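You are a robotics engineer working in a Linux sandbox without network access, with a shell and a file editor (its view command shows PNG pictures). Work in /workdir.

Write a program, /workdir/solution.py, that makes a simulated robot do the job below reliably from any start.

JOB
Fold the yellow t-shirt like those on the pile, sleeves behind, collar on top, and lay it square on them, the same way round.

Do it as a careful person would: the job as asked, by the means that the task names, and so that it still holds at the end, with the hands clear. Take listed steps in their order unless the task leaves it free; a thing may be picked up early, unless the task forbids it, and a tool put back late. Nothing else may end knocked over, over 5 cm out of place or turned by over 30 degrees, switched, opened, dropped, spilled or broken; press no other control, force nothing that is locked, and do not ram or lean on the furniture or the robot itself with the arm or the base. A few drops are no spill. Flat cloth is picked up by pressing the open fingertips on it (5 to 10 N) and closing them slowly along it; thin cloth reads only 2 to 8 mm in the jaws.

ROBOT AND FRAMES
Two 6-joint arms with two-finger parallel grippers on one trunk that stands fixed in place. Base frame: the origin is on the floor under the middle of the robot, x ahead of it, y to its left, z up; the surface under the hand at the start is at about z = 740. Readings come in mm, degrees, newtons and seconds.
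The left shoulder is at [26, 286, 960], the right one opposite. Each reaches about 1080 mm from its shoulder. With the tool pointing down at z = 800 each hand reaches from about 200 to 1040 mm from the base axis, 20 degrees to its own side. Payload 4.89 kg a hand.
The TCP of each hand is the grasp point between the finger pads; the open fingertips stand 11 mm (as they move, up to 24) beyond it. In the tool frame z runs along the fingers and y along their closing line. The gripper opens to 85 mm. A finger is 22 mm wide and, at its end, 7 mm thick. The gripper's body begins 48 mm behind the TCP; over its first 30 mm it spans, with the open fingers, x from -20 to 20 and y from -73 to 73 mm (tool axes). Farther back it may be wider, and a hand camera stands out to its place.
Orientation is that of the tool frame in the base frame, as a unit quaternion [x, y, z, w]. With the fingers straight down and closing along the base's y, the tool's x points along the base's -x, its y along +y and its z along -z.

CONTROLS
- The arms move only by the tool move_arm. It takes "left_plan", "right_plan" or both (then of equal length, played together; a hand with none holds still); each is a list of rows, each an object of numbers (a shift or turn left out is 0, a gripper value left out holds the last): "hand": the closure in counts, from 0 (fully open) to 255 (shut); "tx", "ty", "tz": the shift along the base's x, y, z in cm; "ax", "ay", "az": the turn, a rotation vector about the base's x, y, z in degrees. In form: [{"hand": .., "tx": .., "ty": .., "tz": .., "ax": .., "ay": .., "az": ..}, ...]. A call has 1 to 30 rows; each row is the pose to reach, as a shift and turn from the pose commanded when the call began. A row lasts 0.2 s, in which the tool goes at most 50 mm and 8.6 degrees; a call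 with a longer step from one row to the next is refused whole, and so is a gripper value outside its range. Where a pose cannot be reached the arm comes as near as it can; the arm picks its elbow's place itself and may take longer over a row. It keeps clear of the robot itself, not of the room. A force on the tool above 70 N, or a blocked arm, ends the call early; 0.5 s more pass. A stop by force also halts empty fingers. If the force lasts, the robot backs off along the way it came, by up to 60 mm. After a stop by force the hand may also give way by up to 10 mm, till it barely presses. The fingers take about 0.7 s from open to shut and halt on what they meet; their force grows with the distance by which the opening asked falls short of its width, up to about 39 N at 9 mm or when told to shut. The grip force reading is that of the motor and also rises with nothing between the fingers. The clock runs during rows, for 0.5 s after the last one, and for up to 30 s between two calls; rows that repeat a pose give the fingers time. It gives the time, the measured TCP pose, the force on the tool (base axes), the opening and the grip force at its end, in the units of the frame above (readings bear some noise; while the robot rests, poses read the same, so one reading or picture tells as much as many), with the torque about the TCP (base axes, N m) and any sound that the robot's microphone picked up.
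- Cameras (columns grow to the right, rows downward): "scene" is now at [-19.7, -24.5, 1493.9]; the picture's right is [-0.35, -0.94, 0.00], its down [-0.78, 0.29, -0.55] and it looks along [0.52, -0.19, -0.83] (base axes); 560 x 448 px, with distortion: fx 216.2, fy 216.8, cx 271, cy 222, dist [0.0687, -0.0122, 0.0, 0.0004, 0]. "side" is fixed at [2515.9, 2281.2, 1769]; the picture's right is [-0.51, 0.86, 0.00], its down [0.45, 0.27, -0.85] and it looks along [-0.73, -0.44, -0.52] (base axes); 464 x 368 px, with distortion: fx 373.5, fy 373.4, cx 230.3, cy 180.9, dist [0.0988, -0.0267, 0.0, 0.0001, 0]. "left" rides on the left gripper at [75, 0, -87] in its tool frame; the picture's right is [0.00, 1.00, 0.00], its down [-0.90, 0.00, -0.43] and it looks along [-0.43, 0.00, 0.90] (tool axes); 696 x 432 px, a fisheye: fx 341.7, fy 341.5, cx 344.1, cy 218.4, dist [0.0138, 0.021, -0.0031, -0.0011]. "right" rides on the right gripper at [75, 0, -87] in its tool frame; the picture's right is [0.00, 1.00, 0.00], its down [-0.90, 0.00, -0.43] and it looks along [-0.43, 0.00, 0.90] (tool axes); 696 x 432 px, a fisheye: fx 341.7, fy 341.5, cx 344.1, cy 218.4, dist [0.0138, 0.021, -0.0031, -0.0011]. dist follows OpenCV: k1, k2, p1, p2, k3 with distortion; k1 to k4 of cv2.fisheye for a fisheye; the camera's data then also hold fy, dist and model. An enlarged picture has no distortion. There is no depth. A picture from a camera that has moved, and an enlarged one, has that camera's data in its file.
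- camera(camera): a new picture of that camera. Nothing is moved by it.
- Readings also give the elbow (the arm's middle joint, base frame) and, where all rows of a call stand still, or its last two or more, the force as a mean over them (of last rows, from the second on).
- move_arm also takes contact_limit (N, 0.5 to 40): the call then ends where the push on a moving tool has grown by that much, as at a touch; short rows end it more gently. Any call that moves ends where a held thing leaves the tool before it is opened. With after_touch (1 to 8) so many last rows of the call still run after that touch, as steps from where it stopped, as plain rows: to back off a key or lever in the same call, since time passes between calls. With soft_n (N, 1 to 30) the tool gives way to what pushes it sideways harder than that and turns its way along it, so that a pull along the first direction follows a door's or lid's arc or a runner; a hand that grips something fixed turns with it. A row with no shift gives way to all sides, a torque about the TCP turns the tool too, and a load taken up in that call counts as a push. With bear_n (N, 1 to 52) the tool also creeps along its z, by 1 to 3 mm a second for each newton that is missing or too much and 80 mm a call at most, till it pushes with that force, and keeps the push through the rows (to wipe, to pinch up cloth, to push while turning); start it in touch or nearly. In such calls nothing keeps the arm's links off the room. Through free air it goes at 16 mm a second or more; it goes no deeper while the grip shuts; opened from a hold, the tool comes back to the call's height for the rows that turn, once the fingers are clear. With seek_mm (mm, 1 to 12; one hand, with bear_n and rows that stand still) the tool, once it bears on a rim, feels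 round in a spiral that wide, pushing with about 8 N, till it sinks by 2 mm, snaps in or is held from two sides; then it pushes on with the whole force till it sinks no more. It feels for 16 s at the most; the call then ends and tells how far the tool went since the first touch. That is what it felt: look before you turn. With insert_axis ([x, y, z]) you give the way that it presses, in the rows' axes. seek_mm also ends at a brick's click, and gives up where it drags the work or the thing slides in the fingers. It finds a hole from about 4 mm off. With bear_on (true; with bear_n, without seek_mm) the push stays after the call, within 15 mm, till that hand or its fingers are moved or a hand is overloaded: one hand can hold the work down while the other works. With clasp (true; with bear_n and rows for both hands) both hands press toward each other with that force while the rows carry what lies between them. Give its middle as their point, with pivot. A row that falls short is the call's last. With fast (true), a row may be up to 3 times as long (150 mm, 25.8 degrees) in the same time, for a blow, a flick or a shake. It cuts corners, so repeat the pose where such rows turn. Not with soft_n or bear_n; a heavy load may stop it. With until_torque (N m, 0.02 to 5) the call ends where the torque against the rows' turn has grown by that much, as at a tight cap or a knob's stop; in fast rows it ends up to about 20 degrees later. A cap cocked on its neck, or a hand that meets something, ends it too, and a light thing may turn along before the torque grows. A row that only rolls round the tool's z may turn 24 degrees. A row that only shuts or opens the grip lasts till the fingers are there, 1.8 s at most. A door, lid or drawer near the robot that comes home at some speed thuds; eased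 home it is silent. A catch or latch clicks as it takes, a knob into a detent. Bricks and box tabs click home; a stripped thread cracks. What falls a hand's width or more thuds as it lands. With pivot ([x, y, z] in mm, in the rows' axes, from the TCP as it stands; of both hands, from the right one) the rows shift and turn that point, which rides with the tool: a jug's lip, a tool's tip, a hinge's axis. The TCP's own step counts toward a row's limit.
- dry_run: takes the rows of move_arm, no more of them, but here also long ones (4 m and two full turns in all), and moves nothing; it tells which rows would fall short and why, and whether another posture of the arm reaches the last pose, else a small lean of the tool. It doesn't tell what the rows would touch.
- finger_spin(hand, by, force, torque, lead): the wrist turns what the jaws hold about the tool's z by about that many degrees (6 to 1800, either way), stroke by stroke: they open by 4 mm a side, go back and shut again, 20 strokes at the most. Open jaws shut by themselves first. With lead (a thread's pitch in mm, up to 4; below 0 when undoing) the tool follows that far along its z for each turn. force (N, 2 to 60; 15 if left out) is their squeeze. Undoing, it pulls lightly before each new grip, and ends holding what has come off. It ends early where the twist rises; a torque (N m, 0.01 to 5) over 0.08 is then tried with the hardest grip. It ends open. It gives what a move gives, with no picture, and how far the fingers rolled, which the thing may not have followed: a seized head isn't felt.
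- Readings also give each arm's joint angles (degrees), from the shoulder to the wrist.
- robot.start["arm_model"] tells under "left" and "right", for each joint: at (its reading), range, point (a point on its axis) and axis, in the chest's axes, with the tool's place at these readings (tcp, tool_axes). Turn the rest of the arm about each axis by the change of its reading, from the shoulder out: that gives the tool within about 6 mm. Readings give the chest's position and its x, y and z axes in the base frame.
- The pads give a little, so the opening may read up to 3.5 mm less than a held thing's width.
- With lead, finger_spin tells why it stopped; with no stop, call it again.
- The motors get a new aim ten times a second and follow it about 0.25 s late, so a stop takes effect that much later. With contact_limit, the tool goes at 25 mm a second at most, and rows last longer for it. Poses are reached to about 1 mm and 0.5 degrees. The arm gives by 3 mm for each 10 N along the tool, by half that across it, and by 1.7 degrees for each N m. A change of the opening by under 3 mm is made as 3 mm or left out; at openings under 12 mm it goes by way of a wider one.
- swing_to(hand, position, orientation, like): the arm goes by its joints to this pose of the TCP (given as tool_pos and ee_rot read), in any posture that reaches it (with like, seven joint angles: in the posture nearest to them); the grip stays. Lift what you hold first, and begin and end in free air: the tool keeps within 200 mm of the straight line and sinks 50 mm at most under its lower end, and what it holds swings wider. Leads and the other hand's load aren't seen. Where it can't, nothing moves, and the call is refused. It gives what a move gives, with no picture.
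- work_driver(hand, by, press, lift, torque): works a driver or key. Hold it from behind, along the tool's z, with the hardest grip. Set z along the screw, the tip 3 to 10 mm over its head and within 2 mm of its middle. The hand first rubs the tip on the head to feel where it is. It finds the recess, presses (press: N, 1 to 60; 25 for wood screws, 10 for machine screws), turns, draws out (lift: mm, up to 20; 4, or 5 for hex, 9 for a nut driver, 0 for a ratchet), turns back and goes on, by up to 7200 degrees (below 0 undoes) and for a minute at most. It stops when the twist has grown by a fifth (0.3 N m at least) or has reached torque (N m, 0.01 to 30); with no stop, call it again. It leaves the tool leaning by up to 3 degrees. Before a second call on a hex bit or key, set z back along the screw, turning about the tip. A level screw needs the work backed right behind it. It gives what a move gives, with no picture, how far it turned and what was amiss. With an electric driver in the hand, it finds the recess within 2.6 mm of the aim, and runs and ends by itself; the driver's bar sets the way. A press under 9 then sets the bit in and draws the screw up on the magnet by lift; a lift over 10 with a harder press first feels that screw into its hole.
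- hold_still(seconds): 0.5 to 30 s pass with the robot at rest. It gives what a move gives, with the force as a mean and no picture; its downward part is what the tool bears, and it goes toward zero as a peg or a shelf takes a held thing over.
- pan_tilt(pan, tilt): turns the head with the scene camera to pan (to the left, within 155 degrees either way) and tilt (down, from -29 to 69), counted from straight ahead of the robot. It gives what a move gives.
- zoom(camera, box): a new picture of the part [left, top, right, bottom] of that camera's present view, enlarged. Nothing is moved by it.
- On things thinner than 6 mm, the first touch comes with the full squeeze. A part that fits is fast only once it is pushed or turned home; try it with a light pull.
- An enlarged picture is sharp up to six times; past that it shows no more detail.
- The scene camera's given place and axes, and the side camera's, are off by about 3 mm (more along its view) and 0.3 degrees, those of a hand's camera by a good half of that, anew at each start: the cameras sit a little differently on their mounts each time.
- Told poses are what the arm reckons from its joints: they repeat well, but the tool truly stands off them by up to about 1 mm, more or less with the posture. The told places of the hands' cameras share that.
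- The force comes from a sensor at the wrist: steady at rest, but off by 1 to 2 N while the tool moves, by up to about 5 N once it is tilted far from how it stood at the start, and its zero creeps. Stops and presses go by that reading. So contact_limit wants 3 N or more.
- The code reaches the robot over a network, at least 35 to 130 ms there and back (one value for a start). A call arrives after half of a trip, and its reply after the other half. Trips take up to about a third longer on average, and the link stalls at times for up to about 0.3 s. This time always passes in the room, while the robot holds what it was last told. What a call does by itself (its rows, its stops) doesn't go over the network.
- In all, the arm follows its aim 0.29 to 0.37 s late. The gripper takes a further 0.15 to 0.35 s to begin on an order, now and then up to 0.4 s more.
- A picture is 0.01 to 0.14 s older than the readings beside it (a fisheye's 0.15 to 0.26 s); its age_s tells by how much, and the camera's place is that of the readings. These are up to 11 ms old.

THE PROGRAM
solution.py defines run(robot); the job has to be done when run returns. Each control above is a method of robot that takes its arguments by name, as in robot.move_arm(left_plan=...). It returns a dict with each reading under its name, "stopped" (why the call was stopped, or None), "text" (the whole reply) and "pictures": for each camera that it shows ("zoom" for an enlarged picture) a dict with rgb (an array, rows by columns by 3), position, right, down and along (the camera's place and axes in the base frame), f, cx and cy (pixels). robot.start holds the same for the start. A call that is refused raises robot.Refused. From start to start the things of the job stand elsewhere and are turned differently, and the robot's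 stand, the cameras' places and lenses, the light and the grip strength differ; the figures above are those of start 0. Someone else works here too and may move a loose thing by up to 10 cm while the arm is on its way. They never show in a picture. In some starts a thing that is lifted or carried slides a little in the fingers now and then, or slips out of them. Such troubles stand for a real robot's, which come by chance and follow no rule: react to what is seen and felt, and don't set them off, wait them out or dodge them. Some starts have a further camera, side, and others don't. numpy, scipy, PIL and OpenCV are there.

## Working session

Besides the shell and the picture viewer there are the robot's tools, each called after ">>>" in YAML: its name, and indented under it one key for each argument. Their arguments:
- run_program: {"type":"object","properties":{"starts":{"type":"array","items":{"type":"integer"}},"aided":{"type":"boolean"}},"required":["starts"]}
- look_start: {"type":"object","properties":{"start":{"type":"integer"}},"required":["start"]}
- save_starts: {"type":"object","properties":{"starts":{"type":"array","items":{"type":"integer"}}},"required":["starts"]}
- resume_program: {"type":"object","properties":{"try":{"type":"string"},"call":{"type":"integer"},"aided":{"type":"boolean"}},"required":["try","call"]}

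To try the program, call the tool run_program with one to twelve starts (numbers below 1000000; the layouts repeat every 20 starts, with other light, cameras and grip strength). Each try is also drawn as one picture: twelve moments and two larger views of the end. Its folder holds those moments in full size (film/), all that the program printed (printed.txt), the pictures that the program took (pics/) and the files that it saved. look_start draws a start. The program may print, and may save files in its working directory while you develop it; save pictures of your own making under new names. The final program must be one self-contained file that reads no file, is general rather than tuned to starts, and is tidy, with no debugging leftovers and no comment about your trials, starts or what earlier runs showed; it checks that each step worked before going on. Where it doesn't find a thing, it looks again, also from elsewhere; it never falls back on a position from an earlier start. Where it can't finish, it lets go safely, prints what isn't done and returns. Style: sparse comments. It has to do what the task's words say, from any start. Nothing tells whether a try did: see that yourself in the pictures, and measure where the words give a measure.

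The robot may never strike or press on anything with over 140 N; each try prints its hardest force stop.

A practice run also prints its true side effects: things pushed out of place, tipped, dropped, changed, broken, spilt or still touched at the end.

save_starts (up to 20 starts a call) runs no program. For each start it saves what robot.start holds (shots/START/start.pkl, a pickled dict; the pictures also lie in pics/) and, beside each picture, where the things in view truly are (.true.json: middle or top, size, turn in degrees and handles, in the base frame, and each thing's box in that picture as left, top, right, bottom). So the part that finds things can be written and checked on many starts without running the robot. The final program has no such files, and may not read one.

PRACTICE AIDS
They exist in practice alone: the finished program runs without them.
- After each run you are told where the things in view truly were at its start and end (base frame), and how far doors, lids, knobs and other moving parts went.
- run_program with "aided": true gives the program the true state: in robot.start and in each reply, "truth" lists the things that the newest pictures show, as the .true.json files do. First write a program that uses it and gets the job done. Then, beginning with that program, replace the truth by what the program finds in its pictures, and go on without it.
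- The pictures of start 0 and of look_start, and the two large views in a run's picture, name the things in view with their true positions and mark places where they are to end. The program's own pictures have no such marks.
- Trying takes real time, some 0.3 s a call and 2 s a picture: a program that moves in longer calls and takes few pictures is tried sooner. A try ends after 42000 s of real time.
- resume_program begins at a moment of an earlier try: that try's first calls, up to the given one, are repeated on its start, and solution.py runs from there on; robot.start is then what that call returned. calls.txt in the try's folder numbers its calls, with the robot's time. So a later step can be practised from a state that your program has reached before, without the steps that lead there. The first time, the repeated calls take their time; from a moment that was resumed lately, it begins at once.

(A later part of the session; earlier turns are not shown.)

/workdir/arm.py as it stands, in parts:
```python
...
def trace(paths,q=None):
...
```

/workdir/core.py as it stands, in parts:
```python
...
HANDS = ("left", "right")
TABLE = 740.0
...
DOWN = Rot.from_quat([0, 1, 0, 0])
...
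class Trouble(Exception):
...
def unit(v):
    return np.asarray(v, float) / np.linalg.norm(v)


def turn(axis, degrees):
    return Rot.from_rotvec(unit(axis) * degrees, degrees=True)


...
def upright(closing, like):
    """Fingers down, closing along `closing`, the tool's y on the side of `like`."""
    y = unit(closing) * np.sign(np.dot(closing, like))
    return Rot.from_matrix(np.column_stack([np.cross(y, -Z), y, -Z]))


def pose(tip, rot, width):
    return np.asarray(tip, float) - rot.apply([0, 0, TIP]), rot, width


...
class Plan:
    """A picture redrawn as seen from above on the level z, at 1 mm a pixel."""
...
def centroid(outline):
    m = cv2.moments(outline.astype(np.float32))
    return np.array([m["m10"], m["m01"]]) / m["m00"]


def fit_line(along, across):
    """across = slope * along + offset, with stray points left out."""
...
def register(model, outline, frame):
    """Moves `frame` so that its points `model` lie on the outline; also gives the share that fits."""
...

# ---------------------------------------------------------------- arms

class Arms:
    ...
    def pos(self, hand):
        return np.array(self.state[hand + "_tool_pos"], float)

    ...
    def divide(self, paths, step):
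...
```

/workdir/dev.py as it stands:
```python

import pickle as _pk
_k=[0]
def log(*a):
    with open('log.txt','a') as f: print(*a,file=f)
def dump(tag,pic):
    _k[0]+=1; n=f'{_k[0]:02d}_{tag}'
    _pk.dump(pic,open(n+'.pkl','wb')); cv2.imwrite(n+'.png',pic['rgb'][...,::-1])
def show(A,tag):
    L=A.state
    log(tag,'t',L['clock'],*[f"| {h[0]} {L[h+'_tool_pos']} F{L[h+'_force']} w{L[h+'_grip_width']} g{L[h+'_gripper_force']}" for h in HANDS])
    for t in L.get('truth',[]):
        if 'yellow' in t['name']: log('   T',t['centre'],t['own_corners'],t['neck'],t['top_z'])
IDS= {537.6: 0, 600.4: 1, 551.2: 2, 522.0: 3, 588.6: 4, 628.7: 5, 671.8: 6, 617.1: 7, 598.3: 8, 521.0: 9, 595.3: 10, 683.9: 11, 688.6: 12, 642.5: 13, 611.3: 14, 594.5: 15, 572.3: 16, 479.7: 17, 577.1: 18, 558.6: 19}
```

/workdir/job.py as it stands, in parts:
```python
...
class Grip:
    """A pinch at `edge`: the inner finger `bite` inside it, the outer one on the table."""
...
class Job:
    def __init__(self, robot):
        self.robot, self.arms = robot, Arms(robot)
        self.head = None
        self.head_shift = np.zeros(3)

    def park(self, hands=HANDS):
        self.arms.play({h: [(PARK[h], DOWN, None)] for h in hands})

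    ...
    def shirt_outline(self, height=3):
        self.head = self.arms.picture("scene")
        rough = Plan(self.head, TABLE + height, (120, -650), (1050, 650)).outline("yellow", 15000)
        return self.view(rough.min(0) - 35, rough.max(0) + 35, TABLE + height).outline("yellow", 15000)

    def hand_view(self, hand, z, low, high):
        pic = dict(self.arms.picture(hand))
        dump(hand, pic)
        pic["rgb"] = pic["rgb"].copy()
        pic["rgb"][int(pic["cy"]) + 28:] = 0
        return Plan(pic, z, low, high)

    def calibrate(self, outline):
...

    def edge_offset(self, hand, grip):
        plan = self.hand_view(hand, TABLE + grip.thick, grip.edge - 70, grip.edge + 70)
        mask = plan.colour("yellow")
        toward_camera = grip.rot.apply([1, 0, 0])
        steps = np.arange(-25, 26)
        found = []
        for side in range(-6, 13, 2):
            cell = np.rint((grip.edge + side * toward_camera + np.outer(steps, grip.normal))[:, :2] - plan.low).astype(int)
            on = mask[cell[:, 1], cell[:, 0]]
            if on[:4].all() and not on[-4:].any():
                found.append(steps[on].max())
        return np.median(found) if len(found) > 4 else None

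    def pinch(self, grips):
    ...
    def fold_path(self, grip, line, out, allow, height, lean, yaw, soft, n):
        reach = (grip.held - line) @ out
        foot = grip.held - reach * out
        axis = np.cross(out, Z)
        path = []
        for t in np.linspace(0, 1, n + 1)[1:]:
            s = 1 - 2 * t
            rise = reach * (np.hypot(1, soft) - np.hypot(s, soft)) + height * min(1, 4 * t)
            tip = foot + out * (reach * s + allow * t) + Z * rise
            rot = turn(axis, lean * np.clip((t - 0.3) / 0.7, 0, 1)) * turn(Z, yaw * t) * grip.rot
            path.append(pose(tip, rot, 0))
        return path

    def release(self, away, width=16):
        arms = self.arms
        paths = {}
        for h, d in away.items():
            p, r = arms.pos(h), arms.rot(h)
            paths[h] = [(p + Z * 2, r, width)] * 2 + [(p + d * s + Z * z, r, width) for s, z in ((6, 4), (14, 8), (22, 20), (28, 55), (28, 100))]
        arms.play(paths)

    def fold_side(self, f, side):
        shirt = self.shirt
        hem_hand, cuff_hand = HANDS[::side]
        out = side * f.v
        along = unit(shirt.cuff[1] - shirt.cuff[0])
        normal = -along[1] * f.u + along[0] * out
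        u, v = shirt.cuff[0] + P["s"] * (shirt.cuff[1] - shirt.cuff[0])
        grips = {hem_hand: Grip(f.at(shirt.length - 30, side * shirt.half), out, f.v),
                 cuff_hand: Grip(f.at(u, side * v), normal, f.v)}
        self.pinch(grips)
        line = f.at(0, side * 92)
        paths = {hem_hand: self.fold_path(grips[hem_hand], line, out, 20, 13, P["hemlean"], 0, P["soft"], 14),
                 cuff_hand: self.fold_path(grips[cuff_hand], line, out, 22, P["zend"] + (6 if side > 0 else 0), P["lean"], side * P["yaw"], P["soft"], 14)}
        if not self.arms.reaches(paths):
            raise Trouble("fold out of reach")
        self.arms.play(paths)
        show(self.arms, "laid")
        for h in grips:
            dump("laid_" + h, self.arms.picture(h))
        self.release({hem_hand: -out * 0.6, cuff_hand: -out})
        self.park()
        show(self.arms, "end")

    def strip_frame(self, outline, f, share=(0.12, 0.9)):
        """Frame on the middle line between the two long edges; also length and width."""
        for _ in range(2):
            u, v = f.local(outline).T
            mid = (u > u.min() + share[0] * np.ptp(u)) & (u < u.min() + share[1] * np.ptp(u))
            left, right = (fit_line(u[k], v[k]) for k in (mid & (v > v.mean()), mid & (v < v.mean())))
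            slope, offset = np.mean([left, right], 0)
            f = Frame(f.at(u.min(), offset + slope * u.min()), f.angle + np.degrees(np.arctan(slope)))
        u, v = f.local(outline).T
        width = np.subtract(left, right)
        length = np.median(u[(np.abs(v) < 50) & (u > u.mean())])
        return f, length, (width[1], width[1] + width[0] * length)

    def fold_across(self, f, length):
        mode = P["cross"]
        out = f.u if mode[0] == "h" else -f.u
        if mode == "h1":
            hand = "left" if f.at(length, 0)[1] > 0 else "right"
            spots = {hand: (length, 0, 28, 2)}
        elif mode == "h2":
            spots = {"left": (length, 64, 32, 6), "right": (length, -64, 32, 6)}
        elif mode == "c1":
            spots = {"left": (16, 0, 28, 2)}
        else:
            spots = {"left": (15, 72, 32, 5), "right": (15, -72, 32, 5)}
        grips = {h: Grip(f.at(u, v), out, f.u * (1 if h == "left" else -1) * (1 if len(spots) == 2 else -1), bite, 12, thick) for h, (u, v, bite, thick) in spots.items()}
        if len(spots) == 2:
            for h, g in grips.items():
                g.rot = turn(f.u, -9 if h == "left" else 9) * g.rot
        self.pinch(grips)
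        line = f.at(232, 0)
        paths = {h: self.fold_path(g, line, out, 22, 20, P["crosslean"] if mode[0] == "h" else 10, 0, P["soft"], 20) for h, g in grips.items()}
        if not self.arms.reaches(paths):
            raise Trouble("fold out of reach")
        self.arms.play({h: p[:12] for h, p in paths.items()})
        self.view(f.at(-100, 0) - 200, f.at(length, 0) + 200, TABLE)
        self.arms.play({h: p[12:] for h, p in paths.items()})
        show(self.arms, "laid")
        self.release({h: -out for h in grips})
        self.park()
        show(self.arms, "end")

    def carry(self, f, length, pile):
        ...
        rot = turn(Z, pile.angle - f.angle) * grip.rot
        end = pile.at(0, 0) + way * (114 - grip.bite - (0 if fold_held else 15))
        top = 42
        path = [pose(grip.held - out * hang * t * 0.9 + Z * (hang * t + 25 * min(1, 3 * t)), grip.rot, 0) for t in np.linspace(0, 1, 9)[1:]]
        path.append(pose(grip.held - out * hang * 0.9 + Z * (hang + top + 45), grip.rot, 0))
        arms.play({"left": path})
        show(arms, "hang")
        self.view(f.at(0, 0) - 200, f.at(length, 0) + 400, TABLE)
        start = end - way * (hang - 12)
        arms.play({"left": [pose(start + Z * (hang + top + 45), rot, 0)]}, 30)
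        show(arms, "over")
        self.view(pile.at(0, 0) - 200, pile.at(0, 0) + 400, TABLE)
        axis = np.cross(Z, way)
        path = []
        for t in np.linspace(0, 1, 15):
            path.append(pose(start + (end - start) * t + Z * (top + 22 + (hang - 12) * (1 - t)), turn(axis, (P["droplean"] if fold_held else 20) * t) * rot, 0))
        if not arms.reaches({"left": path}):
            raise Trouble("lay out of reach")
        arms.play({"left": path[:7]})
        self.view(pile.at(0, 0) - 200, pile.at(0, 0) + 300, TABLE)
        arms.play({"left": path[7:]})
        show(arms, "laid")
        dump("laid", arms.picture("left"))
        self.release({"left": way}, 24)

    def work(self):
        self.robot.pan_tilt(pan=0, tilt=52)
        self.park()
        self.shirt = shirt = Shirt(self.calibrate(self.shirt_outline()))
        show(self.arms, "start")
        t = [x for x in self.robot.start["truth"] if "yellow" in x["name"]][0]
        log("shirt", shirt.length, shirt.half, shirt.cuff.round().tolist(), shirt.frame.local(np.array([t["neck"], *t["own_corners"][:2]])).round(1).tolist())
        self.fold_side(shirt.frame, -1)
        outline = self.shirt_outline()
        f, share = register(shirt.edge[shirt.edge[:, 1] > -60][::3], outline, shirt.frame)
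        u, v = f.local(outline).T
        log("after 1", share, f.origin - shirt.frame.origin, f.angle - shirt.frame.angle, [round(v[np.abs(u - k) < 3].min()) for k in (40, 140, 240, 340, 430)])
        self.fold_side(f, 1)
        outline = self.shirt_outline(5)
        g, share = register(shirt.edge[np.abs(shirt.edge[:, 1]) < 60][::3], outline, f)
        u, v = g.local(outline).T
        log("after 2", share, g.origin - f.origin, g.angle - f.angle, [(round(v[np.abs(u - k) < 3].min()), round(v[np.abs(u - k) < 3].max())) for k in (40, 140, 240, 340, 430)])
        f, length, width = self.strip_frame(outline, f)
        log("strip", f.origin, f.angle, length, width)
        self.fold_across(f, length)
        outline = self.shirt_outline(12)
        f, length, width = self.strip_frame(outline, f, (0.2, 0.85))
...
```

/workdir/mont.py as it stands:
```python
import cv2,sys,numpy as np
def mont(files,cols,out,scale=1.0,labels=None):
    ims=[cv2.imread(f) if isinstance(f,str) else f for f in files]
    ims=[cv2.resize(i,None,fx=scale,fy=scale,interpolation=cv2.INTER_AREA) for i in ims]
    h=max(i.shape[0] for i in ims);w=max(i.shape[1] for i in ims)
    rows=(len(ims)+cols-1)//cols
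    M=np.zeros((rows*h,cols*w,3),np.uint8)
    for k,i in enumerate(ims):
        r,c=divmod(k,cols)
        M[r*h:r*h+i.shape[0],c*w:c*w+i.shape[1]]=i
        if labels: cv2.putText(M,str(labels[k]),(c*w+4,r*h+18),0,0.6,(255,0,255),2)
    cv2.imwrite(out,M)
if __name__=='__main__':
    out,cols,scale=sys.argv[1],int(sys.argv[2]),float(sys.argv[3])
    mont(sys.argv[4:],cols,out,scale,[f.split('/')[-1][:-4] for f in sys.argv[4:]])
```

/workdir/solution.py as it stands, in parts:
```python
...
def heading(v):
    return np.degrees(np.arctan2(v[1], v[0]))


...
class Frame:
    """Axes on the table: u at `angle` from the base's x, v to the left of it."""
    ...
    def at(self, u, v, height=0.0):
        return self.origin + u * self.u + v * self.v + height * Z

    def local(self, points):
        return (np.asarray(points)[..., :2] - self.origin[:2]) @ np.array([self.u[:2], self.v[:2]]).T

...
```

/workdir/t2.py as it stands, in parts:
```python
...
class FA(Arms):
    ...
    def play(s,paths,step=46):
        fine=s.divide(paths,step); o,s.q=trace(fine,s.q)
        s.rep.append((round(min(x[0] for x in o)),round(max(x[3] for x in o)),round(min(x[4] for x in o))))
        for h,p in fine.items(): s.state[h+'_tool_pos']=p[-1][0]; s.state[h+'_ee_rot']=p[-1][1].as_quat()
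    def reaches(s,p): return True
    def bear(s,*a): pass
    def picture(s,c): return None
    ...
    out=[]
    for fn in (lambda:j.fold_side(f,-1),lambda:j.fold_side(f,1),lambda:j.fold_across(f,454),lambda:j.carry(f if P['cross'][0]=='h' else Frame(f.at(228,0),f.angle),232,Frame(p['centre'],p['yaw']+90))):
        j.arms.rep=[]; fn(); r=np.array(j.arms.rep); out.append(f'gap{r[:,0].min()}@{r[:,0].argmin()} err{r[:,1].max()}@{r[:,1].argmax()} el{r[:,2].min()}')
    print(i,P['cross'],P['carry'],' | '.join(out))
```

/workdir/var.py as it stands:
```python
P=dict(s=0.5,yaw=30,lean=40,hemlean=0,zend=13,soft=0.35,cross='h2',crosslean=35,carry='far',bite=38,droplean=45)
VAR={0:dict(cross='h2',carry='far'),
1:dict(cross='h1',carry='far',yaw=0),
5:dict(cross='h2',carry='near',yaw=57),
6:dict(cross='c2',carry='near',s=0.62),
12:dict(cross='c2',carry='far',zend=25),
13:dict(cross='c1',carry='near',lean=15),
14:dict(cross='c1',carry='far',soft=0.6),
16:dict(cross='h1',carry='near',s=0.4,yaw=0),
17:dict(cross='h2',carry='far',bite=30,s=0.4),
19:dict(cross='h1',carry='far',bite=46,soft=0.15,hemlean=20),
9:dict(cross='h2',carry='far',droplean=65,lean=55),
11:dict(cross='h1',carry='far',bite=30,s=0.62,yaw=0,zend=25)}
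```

View /workdir/v/a.png

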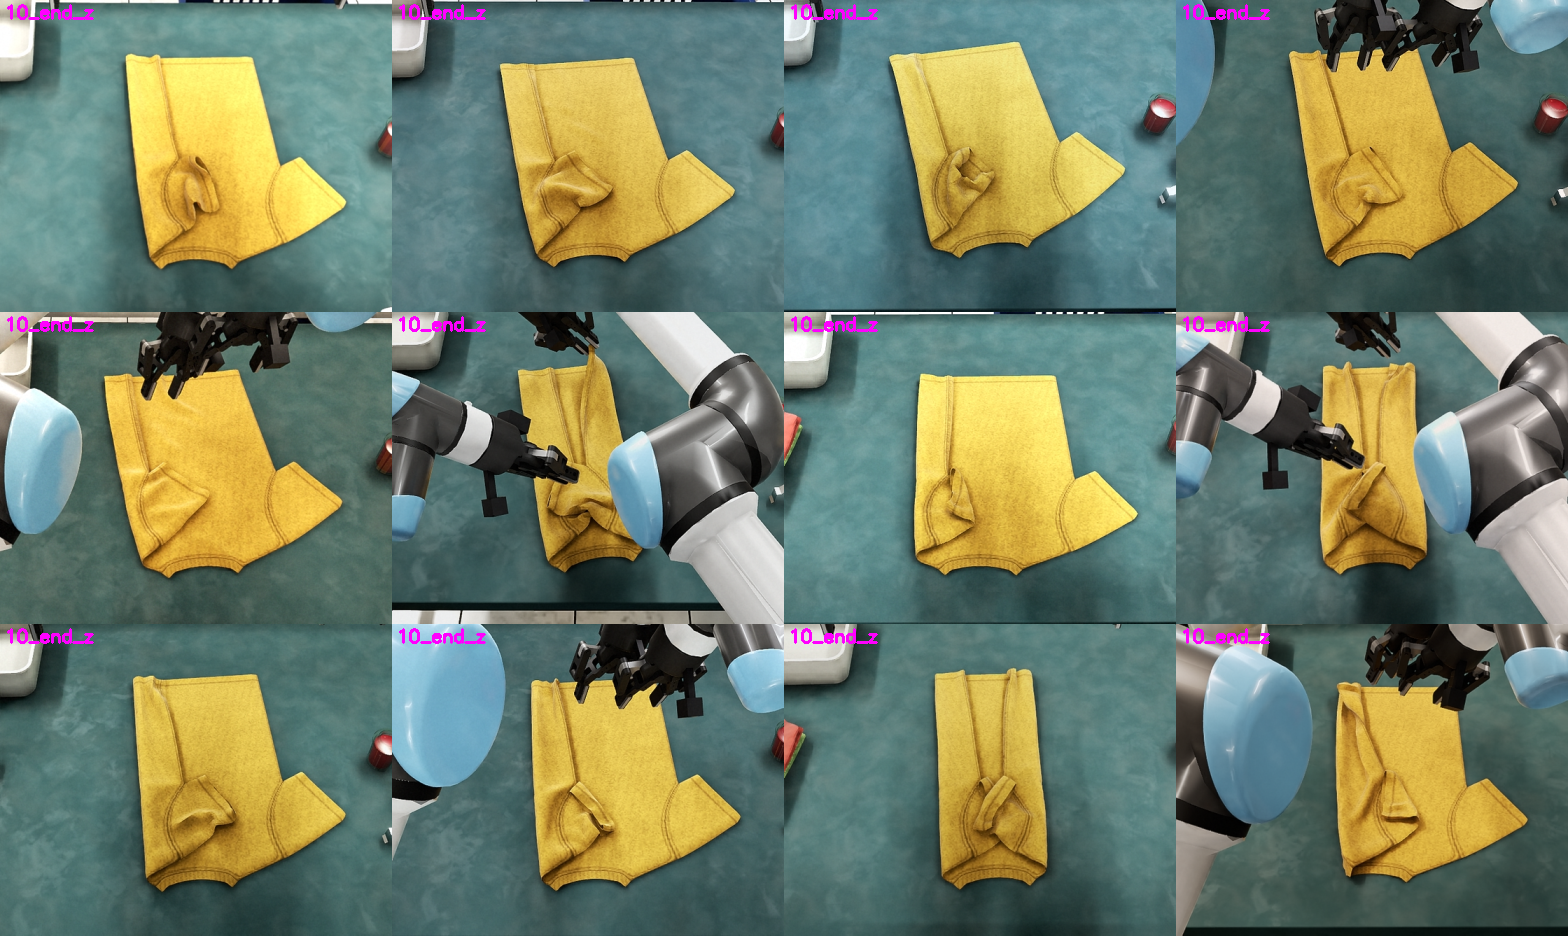

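```bash
cd /workdir && cat > t3.py <<'E'
import json,numpy as np
from solution import *
for i in range(20):
    T=json.load(open(f'shots/{i}/pics/000_scene.true.json'))['things']; t=[x for x in T if 'yellow' in x['name']][0]; p=[x for x in T if 'folded' in x['name']][0]
    b=[x for x in T if 'basket' in x['name']]
    c=np.array(t['own_corners']); f=Frame(t['neck'],heading((c[0]+c[1])/2-t['neck'])); f=Frame(f.at(-17,0),f.angle)
    L=np.array([60,420]);R=np.array([60,-420])
    d=lambda p,b:round(np.linalg.norm(p[:2]-b))
    pf=Frame(p['centre'],p['yaw']+90)
    print(i,'neck',t['neck'][:2],round(f.angle),'Rcuff<-L',d(f.at(152,-225),L),'Lcuff<-R',d(f.at(152,225),R),'hemL',d(f.at(424,150),L),'hemR',d(f.at(424,-150),R),'pile',p['centre'][:2],round(pf.angle),'near<-L',d(pf.at(-80,0),L),'near<-R',d(pf.at(-80,0),R),'basket',b and f.local(np.array(b[0]['centre'])).round(), 'pile uv',f.local(np.array(p['centre'])).round())
E
python3 t3.py
```

```text
0 neck [325.0, -153.0] 1 Rcuff<-L 892 Lcuff<-R 633 hemL 786 hemR 687 pile [514.0, 293.0] -3 near<-L 394 near<-R 809 basket [492. 407.] pile uv [217. 441.]
1 neck [407.0, -109.0] 5 Rcuff<-L 895 Lcuff<-R 716 hemL 815 hemR 791 pile [470.0, 354.0] 3 near<-L 337 near<-R 838 basket [536. 379.] pile uv [121. 455.]
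2 neck [282.0, -114.0] 4 Rcuff<-L 837 Lcuff<-R 639 hemL 713 hemR 665 pile [473.0, 288.0] -2 near<-L 357 near<-R 785 basket [550. 343.] pile uv [235. 388.]
3 neck [332.0, -14.0] 4 Rcuff<-L 774 Lcuff<-R 750 hemL 715 hemR 745 pile [556.0, 387.0] 8 near<-L 419 near<-R 898 basket [550. 343.] pile uv [268. 385.]
4 neck [332.0, -15.0] 4 Rcuff<-L 775 Lcuff<-R 749 hemL 715 hemR 745 pile [528.0, 377.0] 8 near<-L 393 near<-R 877 basket [551. 343.] pile uv [240. 377.]
5 neck [338.0, -14.0] 4 Rcuff<-L 778 Lcuff<-R 753 hemL 719 hemR 752 pile [546.0, 440.0] 2 near<-L 406 near<-R 949 basket [550. 390.] pile uv [259. 437.]
6 neck [285.0, 2.0] 4 Rcuff<-L 736 Lcuff<-R 741 hemL 667 hemR 707 pile [484.0, 438.0] -4 near<-L 345 near<-R 930 basket [547. 380.] pile uv [243. 423.]
7 neck [382.0, -14.0] 4 Rcuff<-L 803 Lcuff<-R 777 hemL 762 hemR 791 pile [522.0, 381.0] 2 near<-L 384 near<-R 885 basket [550. 343.] pile uv [184. 384.]
8 neck [332.0, -65.0] 4 Rcuff<-L 818 Lcuff<-R 707 hemL 734 hemR 727 pile [573.0, 309.0] 2 near<-L 448 near<-R 846 basket [551. 343.] pile uv [284. 356.]
9 neck [432.0, -15.0] 4 Rcuff<-L 834 Lcuff<-R 806 hemL 809 hemR 838 pile [623.0, 394.0] 2 near<-L 484 near<-R 944 basket [] pile uv [237. 394.]
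10 neck [382.0, -115.0] 4 Rcuff<-L 886 Lcuff<-R 696 hemL 801 hemR 761 pile [480.0, 262.0] 15 near<-L 387 near<-R 745 basket [551. 343.] pile uv [142. 369.]
11 neck [355.0, -96.0] 10 Rcuff<-L 853 Lcuff<-R 689 hemL 733 hemR 763 pile [465.0, 363.0] 6 near<-L 332 near<-R 840 basket [574. 370.] pile uv [205. 433.]
12 neck [343.0, -90.0] 7 Rcuff<-L 844 Lcuff<-R 690 hemL 740 hemR 741 pile [422.0, 374.0] -8 near<-L 285 near<-R 853 basket [564. 394.] pile uv [149. 452.]
13 neck [387.0, -166.0] 5 Rcuff<-L 932 Lcuff<-R 659 hemL 822 hemR 759 pile [499.0, 282.0] 2 near<-L 386 near<-R 786 basket [508. 387.] pile uv [170. 436.]
14 neck [368.0, 11.0] 10 Rcuff<-L 774 Lcuff<-R 787 hemL 711 hemR 814 pile [528.0, 469.0] 4 near<-L 391 near<-R 965 basket [608. 360.] pile uv [252. 425.]
15 neck [332.0, -65.0] 4 Rcuff<-L 818 Lcuff<-R 707 hemL 734 hemR 727 pile [554.0, 338.0] 5 near<-L 424 near<-R 858 basket [551. 343.] pile uv [267. 386.]
16 neck [442.0, -53.0] 0 Rcuff<-L 869 Lcuff<-R 786 hemL 852 hemR 819 pile [659.0, 362.0] -4 near<-L 522 near<-R 943 basket [] pile uv [234. 415.]
17 neck [357.0, 48.0] 4 Rcuff<-L 738 Lcuff<-R 816 hemL 719 hemR 794 pile [516.0, 494.0] 3 near<-L 383 near<-R 984 basket [] pile uv [207. 434.]
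18 neck [332.0, 35.0] 4 Rcuff<-L 734 Lcuff<-R 792 hemL 698 hemR 766 pile [514.0, 406.0] 11 near<-L 377 near<-R 893 basket [551. 343.] pile uv [225. 357.]
19 neck [311.0, -33.0] 5 Rcuff<-L 779 Lcuff<-R 723 hemL 699 hemR 722 pile [466.0, 426.0] -6 near<-L 327 near<-R 915 basket [531. 407.] pile uv [209. 445.]
```

```bash
cd /workdir && ls runs/002_start10 runs/002_start10/pics | head -40; python3 mont.py v/a.png 4 0.5 shots/{1,3,8,10,12,18,19,2}/pics/000_left.png
```

```text
runs/002_start10:
pics

runs/002_start10/pics:
000_left.json
000_left.png
000_right.json
000_right.png
000_scene.json
000_scene.png
000_side.json
000_side.png
```

View /workdir/v/a.png

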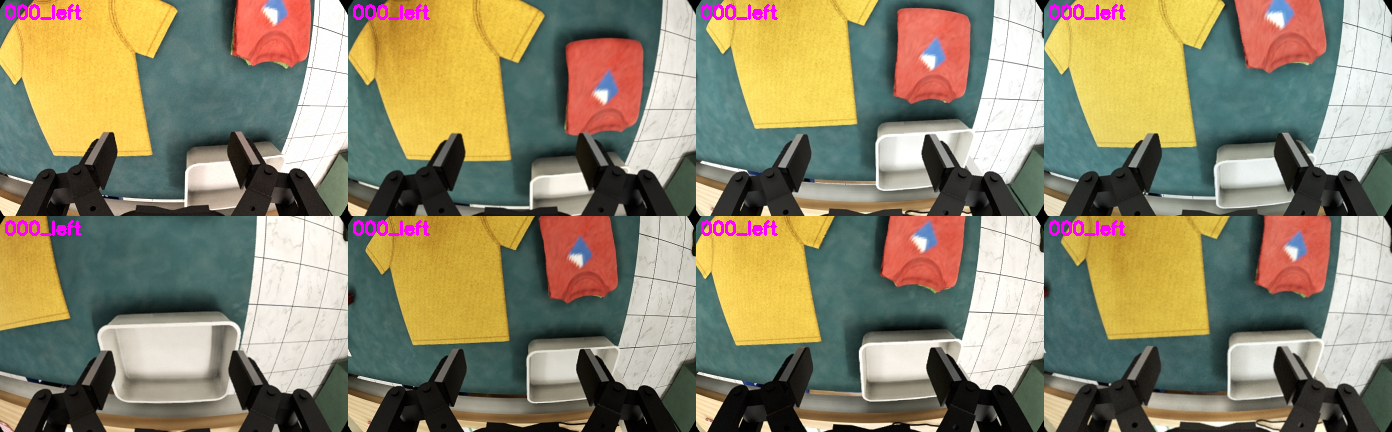

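```bash
cd /workdir && python3 - <<'E'
s=open('core.py').read()
s=s.replace('''# ---------------------------------------------------------------- arms
''','''class Packet:
    """A folded shirt: u runs from the middle of its fold to the collar."""

    def __init__(self, outline, angle=None):
        middle, (a, b), slant = cv2.minAreaRect(outline.astype(np.float32))
        if angle is None:
            angle = slant if a > b else slant + 90
            if Frame(middle, angle).local(centroid(outline))[0] > 0:
                angle += 180
        f = Frame(middle, (angle + 180) % 360 - 180)
        for _ in range(3):
            u, v = f.local(outline).T
            mid = (u > u.min() + 0.12 * np.ptp(u)) & (u < u.min() + 0.8 * np.ptp(u))
            left, right = (fit_line(u[k], v[k]) for k in (mid & (v > v.mean()), mid & (v < v.mean())))
            slope, offset = np.mean([left, right], 0)
            start = np.median(u[(np.abs(v - offset) < 60) & (u < u.mean())])
            f = Frame(f.at(start, offset + slope * start), f.angle + np.degrees(np.arctan(slope)))
        self.frame, self.outline = f, outline
        self.length = f.local(outline)[:, 0].max()
        self.width = left[1] - right[1] + (left[0] - right[0]) * self.length / 2
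        self.taper = (left[0] - right[0]) * self.length


# ---------------------------------------------------------------- arms
''')
open('core.py','w').write(s)

s=open('job.py').read()
s=s.replace('''    def edge_offset(''','''    def find_pile(self):
        rough = Plan(self.head, TABLE + 35, (200, -200), (950, 750)).outline("red", 12000)
        middle = centroid(rough)
        views = []
        for side in (-70, 70):
            self.arms.play({"left": [(np.array([middle[0] + 15, middle[1] + side, 1085]), DOWN, 85)]})
            views.append(self.hand_picture("left"))

        def outlines(z):
            return [Plan(p, z, middle - 220, middle + 220).outline("red", 12000) for p in views]

        levels = np.array([TABLE + 20, TABLE + 50])
        apart = [np.subtract(*map(centroid, outlines(z)))[1] for z in levels]
        z = levels[0] - apart[0] * np.ptp(levels) / (apart[1] - apart[0])
        found = [Packet(o) for o in outlines(z)]
        t = [x for x in self.robot.start["truth"] if "folded" in x["name"]][0]
        for p in found:
            log("pile", round(z, 1), p.frame.at(p.length / 2, 0)[:2].round(1), round(p.frame.angle, 1), round(p.length), round(p.width), "true", t["centre"], t["yaw"] + 90)
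        self.pile, self.pile_top = found[0], z + 11
        self.park(["left"])

    def edge_offset(''')
s=s.replace('''    def hand_view(self, hand, z, low, high):
        pic = dict(self.arms.picture(hand))
        dump(hand, pic)
        pic["rgb"] = pic["rgb"].copy()
        pic["rgb"][int(pic["cy"]) + 28:] = 0
        return Plan(pic, z, low, high)
''','''    def hand_picture(self, hand):
        pic = dict(self.arms.picture(hand))
        dump(hand, pic)
        pic["rgb"] = pic["rgb"].copy()
        pic["rgb"][int(pic["cy"]) + 28:] = 0
        return pic

    def hand_view(self, hand, z, low, high):
        return Plan(self.hand_picture(hand), z, low, high)
''')
a=s.index('    def release('); b=s.index('    def fold_side(')
s=s[:a]+'''    def way_out(self, at, away, width=16):
        p, r = at[:2]
        return [(p + Z * 2, r, width)] * 2 + [(p + away * s + Z * z, r, width) for s, z in ((6, 4), (14, 8), (22, 20), (28, 55), (28, 100))]

    def release(self, away, width=16):
        self.arms.play({h: self.way_out((self.arms.pos(h), self.arms.rot(h)), d, width) for h, d in away.items()})

    def reachable(self, options, away):
        for paths in options:
            if self.arms.reaches({h: p + self.way_out(p[-1], away[h])[-2:] for h, p in paths.items()}):
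                return paths
        raise Trouble("out of reach")

    def side_grips(self, f, side):
        shirt = self.shirt
        hem_hand, cuff_hand = HANDS[::side]
        along = unit(shirt.cuff[1] - shirt.cuff[0])
        u, v = shirt.cuff[0] + P["s"] * (shirt.cuff[1] - shirt.cuff[0])
        return {hem_hand: Grip(f.at(shirt.length - 30, side * shirt.half), side * f.v, f.v),
                cuff_hand: Grip(f.at(u, side * v), along[0] * side * f.v - along[1] * f.u, f.v)}

    def room_needed(self, f, side):
        for shift in range(0, 130, 10):
            grips = self.side_grips(Frame(f.at(0, -side * shift), f.angle), side)
            if all(np.linalg.norm(g.edge[:2] - self.base[h]) < 912 and np.linalg.norm(self.pile.outline - g.edge[:2], axis=1).min() > 60 for h, g in grips.items()):
                break
        return shift

    def slide(self, f, side, shift):
        """Pushes the shirt away from `side` under the open fingertips."""
        hand = "left" if side > 0 else "right"
        if side < 0 and np.linalg.norm(f.at(290, 0)[:2] - self.base["left"]) < 800:
            hand = "left"
        rot = upright(f.u, -f.u)
        spot = f.at(285, side * 5)
        self.arms.play({hand: [pose(spot + Z * z, rot, 70) for z in (100, 30, 8, 0)]})
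        self.arms.bear({hand: [{"tz": 0.0}] * 3}, 3)
        n = int(shift / 12) + 1
        step = -side * f.v * shift / n / 10
        self.arms.bear({hand: [{"tx": step[0] * k, "ty": step[1] * k} for k in range(1, n + 1)]}, 3)
        show(self.arms, "slid")
        self.arms.play({hand: [(self.arms.pos(hand) + Z * z, rot, None) for z in (15, 100)]})
        self.park([hand])

'''+s[b:]
a=s.index('    def fold_side('); b=s.index('    def strip_frame(')
s=s[:a]+'''    def fold_side(self, f, side, second):
        hem_hand, cuff_hand = HANDS[::side]
        out = side * f.v
        grips = self.side_grips(f, side)
        self.pinch(grips)
        line = f.at(0, side * 92)
        away = {hem_hand: -out * 0.6, cuff_hand: -out}
        paths = self.reachable(({hem_hand: self.fold_path(grips[hem_hand], line, out, 20, 13, P["hemlean"] * k, 0, P["soft"], 14),
                 cuff_hand: self.fold_path(grips[cuff_hand], line, out, 22, P["zend"] + 6 * second, P["lean"] * k, side * P["yaw"], P["soft"], 14)} for k in (1, 0.5, 0)), away)
        self.arms.play(paths)
        show(self.arms, "laid")
        for h in grips:
            dump("laid_" + h, self.arms.picture(h))
        self.release(away)
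        self.park()
        show(self.arms, "end")

'''+s[b:]
s=s.replace('''            spots = {"left": (16, 0, 28, 2)}''','''            spots = {"left" if f.at(length, 0)[1] > -60 else "right": (16, 0, 28, 2)}''')
s=s.replace('''        paths = {h: self.fold_path(g, line, out, 22, 20, P["crosslean"] if mode[0] == "h" else 10, 0, P["soft"], 20) for h, g in grips.items()}
        if not self.arms.reaches(paths):
            raise Trouble("fold out of reach")
''','''        paths = self.reachable(({h: self.fold_path(g, line, out, 22, 20, P["crosslean"] * k, 0, P["soft"], 20) for h, g in grips.items()} for k in (1, 0.6, 0.3, 0)), {h: -out for h in grips})
''')
s=s.replace('''        start = end - way * (hang - 12)''','''        start = end - way * (hang + P["over"])''')
a=s.index('        path = []\n        for t in np.linspace(0, 1, 15)'); b=s.index('        arms.play({"left": path[:7]})')
s=s[:a]+'''        path = self.reachable(({"left": [pose(start + (end - start) * t + Z * (top + 22 + (hang - 12) * (1 - t)), turn(axis, P["droplean"] * k * t) * rot, 0)
                                         for t in np.linspace(0, 1, 15)]} for k in (1, 0.7, 0.4, 0.2, 0)), {"left": way})["left"]
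        log("lean", np.degrees(np.arccos(-path[-1][1].apply(Z)[2])))
'''+s[b:]
a=s.index('        self.fold_side(shirt.frame, -1)'); b=s.index('        outline = self.shirt_outline(5)')
s=s[:a]+'''        self.find_pile()
        f = shirt.frame
        first = min((-1, 1), key=lambda side: self.room_needed(f, side))
        log("first", first, [self.room_needed(f, side) for side in (-1, 1)])
        self.fold_side(f, first, 0)
        outline = self.shirt_outline()
        f, share = register(shirt.edge[first * shirt.edge[:, 1] < 60][::3], outline, shirt.frame)
        u, v = f.local(outline).T
        log("after 1", share, f.origin - shirt.frame.origin, f.angle - shirt.frame.angle, [round((first * v)[np.abs(u - k) < 3].max()) for k in (40, 140, 240, 340, 430)])
        shift = self.room_needed(f, -first)
        if shift:
            self.slide(f, -first, shift + 10)
            outline = self.shirt_outline()
            g = f
            f, share = register(shirt.edge[first * shirt.edge[:, 1] < 60][::3], outline, Frame(f.at(0, first * shift), f.angle))
            u, v = f.local(outline).T
            log("after slide", shift + 10, share, f.origin - g.origin, f.angle - g.angle, [round((first * v)[np.abs(u - k) < 3].max()) for k in (40, 140, 240, 340, 430)])
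        self.fold_side(f, -first, 1)
'''+s[b:]
s=s.replace('''        self.head_shift = np.zeros(3)
''','''        self.head_shift = np.zeros(3)
        self.base = {h: np.array(robot.start["arm_model"][h]["point"][0][:2]) for h in HANDS}
''')
open('job.py','w').write(s)
open('var.py','w').write('''P=dict(s=0.5,yaw=30,lean=40,hemlean=0,zend=13,soft=0.35,cross='h2',crosslean=35,carry='far',bite=38,droplean=45,over=5)
VAR={0:dict(cross='h2',carry='far'),
1:dict(cross='h1',carry='far',yaw=0),
5:dict(cross='h2',carry='near',yaw=57),
6:dict(cross='c2',carry='near',s=0.62,droplean=0),
12:dict(cross='c2',carry='far',zend=25,droplean=0),
13:dict(cross='c1',carry='near',lean=15,droplean=0),
14:dict(cross='c1',carry='far',soft=0.6,droplean=0),
16:dict(cross='h2',carry='far',s=0.4,yaw=0,droplean=65),
17:dict(cross='h2',carry='far',bite=30,s=0.4,droplean=0),
18:dict(cross='h1',carry='far',bite=46,soft=0.15,hemlean=20),
9:dict(cross='h2',carry='far',droplean=65,lean=55,bite=46),
11:dict(cross='h1',carry='far',bite=30,s=0.62,yaw=0,zend=25)}
''')
s=open('t2.py').read()
s=s.replace("    def reaches(s,p): return True","    def reaches(s,p): return max(x[3] for x in trace(s.divide(p,46),s.q)[0])<2")
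s=s.replace("lambda:j.fold_side(f,-1),lambda:j.fold_side(f,1)","lambda:j.fold_side(f if i!=13 else Frame(f.at(0,50),f.angle),-1,0),lambda:j.fold_side(f,1,1)")
s=s.replace("j.arms.rep=[]; fn();","j.arms.rep=[]\n        try: fn()\n        except Trouble as e: out.append(str(e))\n       ")
open('t2.py','w').write(s)
E
cat core.py dev.py var.py job.py > solution.py && time python3 t2.py
cat > t4.py <<'E'
import pickle,json
from solution import *
for i in (3,8):
    st=pickle.load(open(f'shots/{i}/start.pkl','rb')); T=json.load(open(f'shots/{i}/pics/000_scene.true.json'))['things']; t=[x for x in T if 'folded' in x['name']][0]
    p=Packet(Plan(st['pictures']['left'],771,(200,0),(900,700)).outline('red',12000))
    print(p.frame.at(p.length/2,0).round(1),p.frame.angle,p.length,p.width,p.taper,t['centre'],t['yaw']+90)
E
python3 t4.py
```

```text
0 h2 far gap51@0 err0@0 el24 | gap80@0 err0@0 el46 | gap76@0 err0@0 el52 | gap76@0 err0@0 el75
1 h1 far gap53@0 err0@0 el22 | gap76@0 err0@0 el36 | gap256@2 err0@0 el43 | gap96@0 err0@0 el72
5 h2 near gap61@0 err0@0 el63 | gap77@0 err0@0 el69 | gap76@0 err0@0 el63 | gap171@2 err0@0 el59
6 c2 near gap58@0 err0@0 el73 | gap69@0 err0@0 el74 | gap92@0 err0@0 el33 | gap199@2 err0@0 el56
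12 c2 far gap54@0 err0@0 el46 | gap85@0 err0@0 el61 | gap92@0 err0@0 el44 | gap100@2 err0@0 el44
13 c1 near gap56@0 err0@0 el27 | gap85@0 err0@0 el30 | gap311@2 err0@0 el24 | out of reach | gap56@0 err952@2 el2
14 c1 far gap52@0 err0@0 el45 | gap84@0 err0@0 el63 | gap221@2 err0@0 el32 | gap215@2 err0@0 el57
16 h2 far gap44@0 err0@0 el37 | gap37@0 err0@0 el22 | gap76@0 err0@0 el26 | gap133@0 err0@0 el64
17 h2 far gap66@0 err0@0 el49 | gap75@0 err0@0 el55 | gap76@0 err0@0 el51 | gap237@0 err0@0 el90
18 h1 far gap63@0 err0@0 el42 | gap75@0 err0@0 el62 | gap216@2 err0@0 el63 | gap230@0 err4@6 el94
9 h2 far gap47@0 err0@0 el36 | gap60@0 err0@0 el43 | gap76@0 err0@0 el35 | gap178@0 err0@0 el73
11 h1 far gap44@0 err0@0 el43 | gap82@0 err0@0 el62 | gap221@2 err0@0 el53 | gap124@0 err0@0 el84
[551.6 388.6 740. ] 7.993096153298476 218.4264161284559 180.8783627931307 25.672386157647978 [556.0, 387.0, 771.0] 8.0
[570.7 308.2 740. ] 1.7604530127624334 219.774379437725 179.80040806465524 23.802877869489894 [573.0, 309.0, 771.0] 2.0/workdir/solution.py:570: RuntimeWarning: invalid value encountered in arccos
  log("lean", np.degrees(np.arccos(-path[-1][1].apply(Z)[2])))

real	0m20.612s
user	0m20.544s
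sys	0m0.248s
```

```bash
cd /workdir && sed -i "s/13:dict(cross='c1',carry='near'/13:dict(cross='h1',carry='far'/; s/lean=15,droplean=0/lean=15,droplean=20/; s/14:dict(cross='c1',carry='far'/14:dict(cross='c1',carry='near'/" var.py && sed -i 's/np.arccos(-path\[-1\]\[1\].apply(Z)\[2\])/np.arccos(-0.99999*path[-1][1].apply(Z)[2])/' job.py && cat core.py dev.py var.py job.py > solution.py && cat var.py
```

```text
P=dict(s=0.5,yaw=30,lean=40,hemlean=0,zend=13,soft=0.35,cross='h2',crosslean=35,carry='far',bite=38,droplean=45,over=5)
VAR={0:dict(cross='h2',carry='far'),
1:dict(cross='h1',carry='far',yaw=0),
5:dict(cross='h2',carry='near',yaw=57),
6:dict(cross='c2',carry='near',s=0.62,droplean=0),
12:dict(cross='c2',carry='far',zend=25,droplean=0),
13:dict(cross='h1',carry='far',lean=15,droplean=20),
14:dict(cross='c1',carry='near',soft=0.6,droplean=0),
16:dict(cross='h2',carry='far',s=0.4,yaw=0,droplean=65),
17:dict(cross='h2',carry='far',bite=30,s=0.4,droplean=0),
18:dict(cross='h1',carry='far',bite=46,soft=0.15,hemlean=20),
9:dict(cross='h2',carry='far',droplean=65,lean=55,bite=46),
11:dict(cross='h1',carry='far',bite=30,s=0.62,yaw=0,zend=25)}
```

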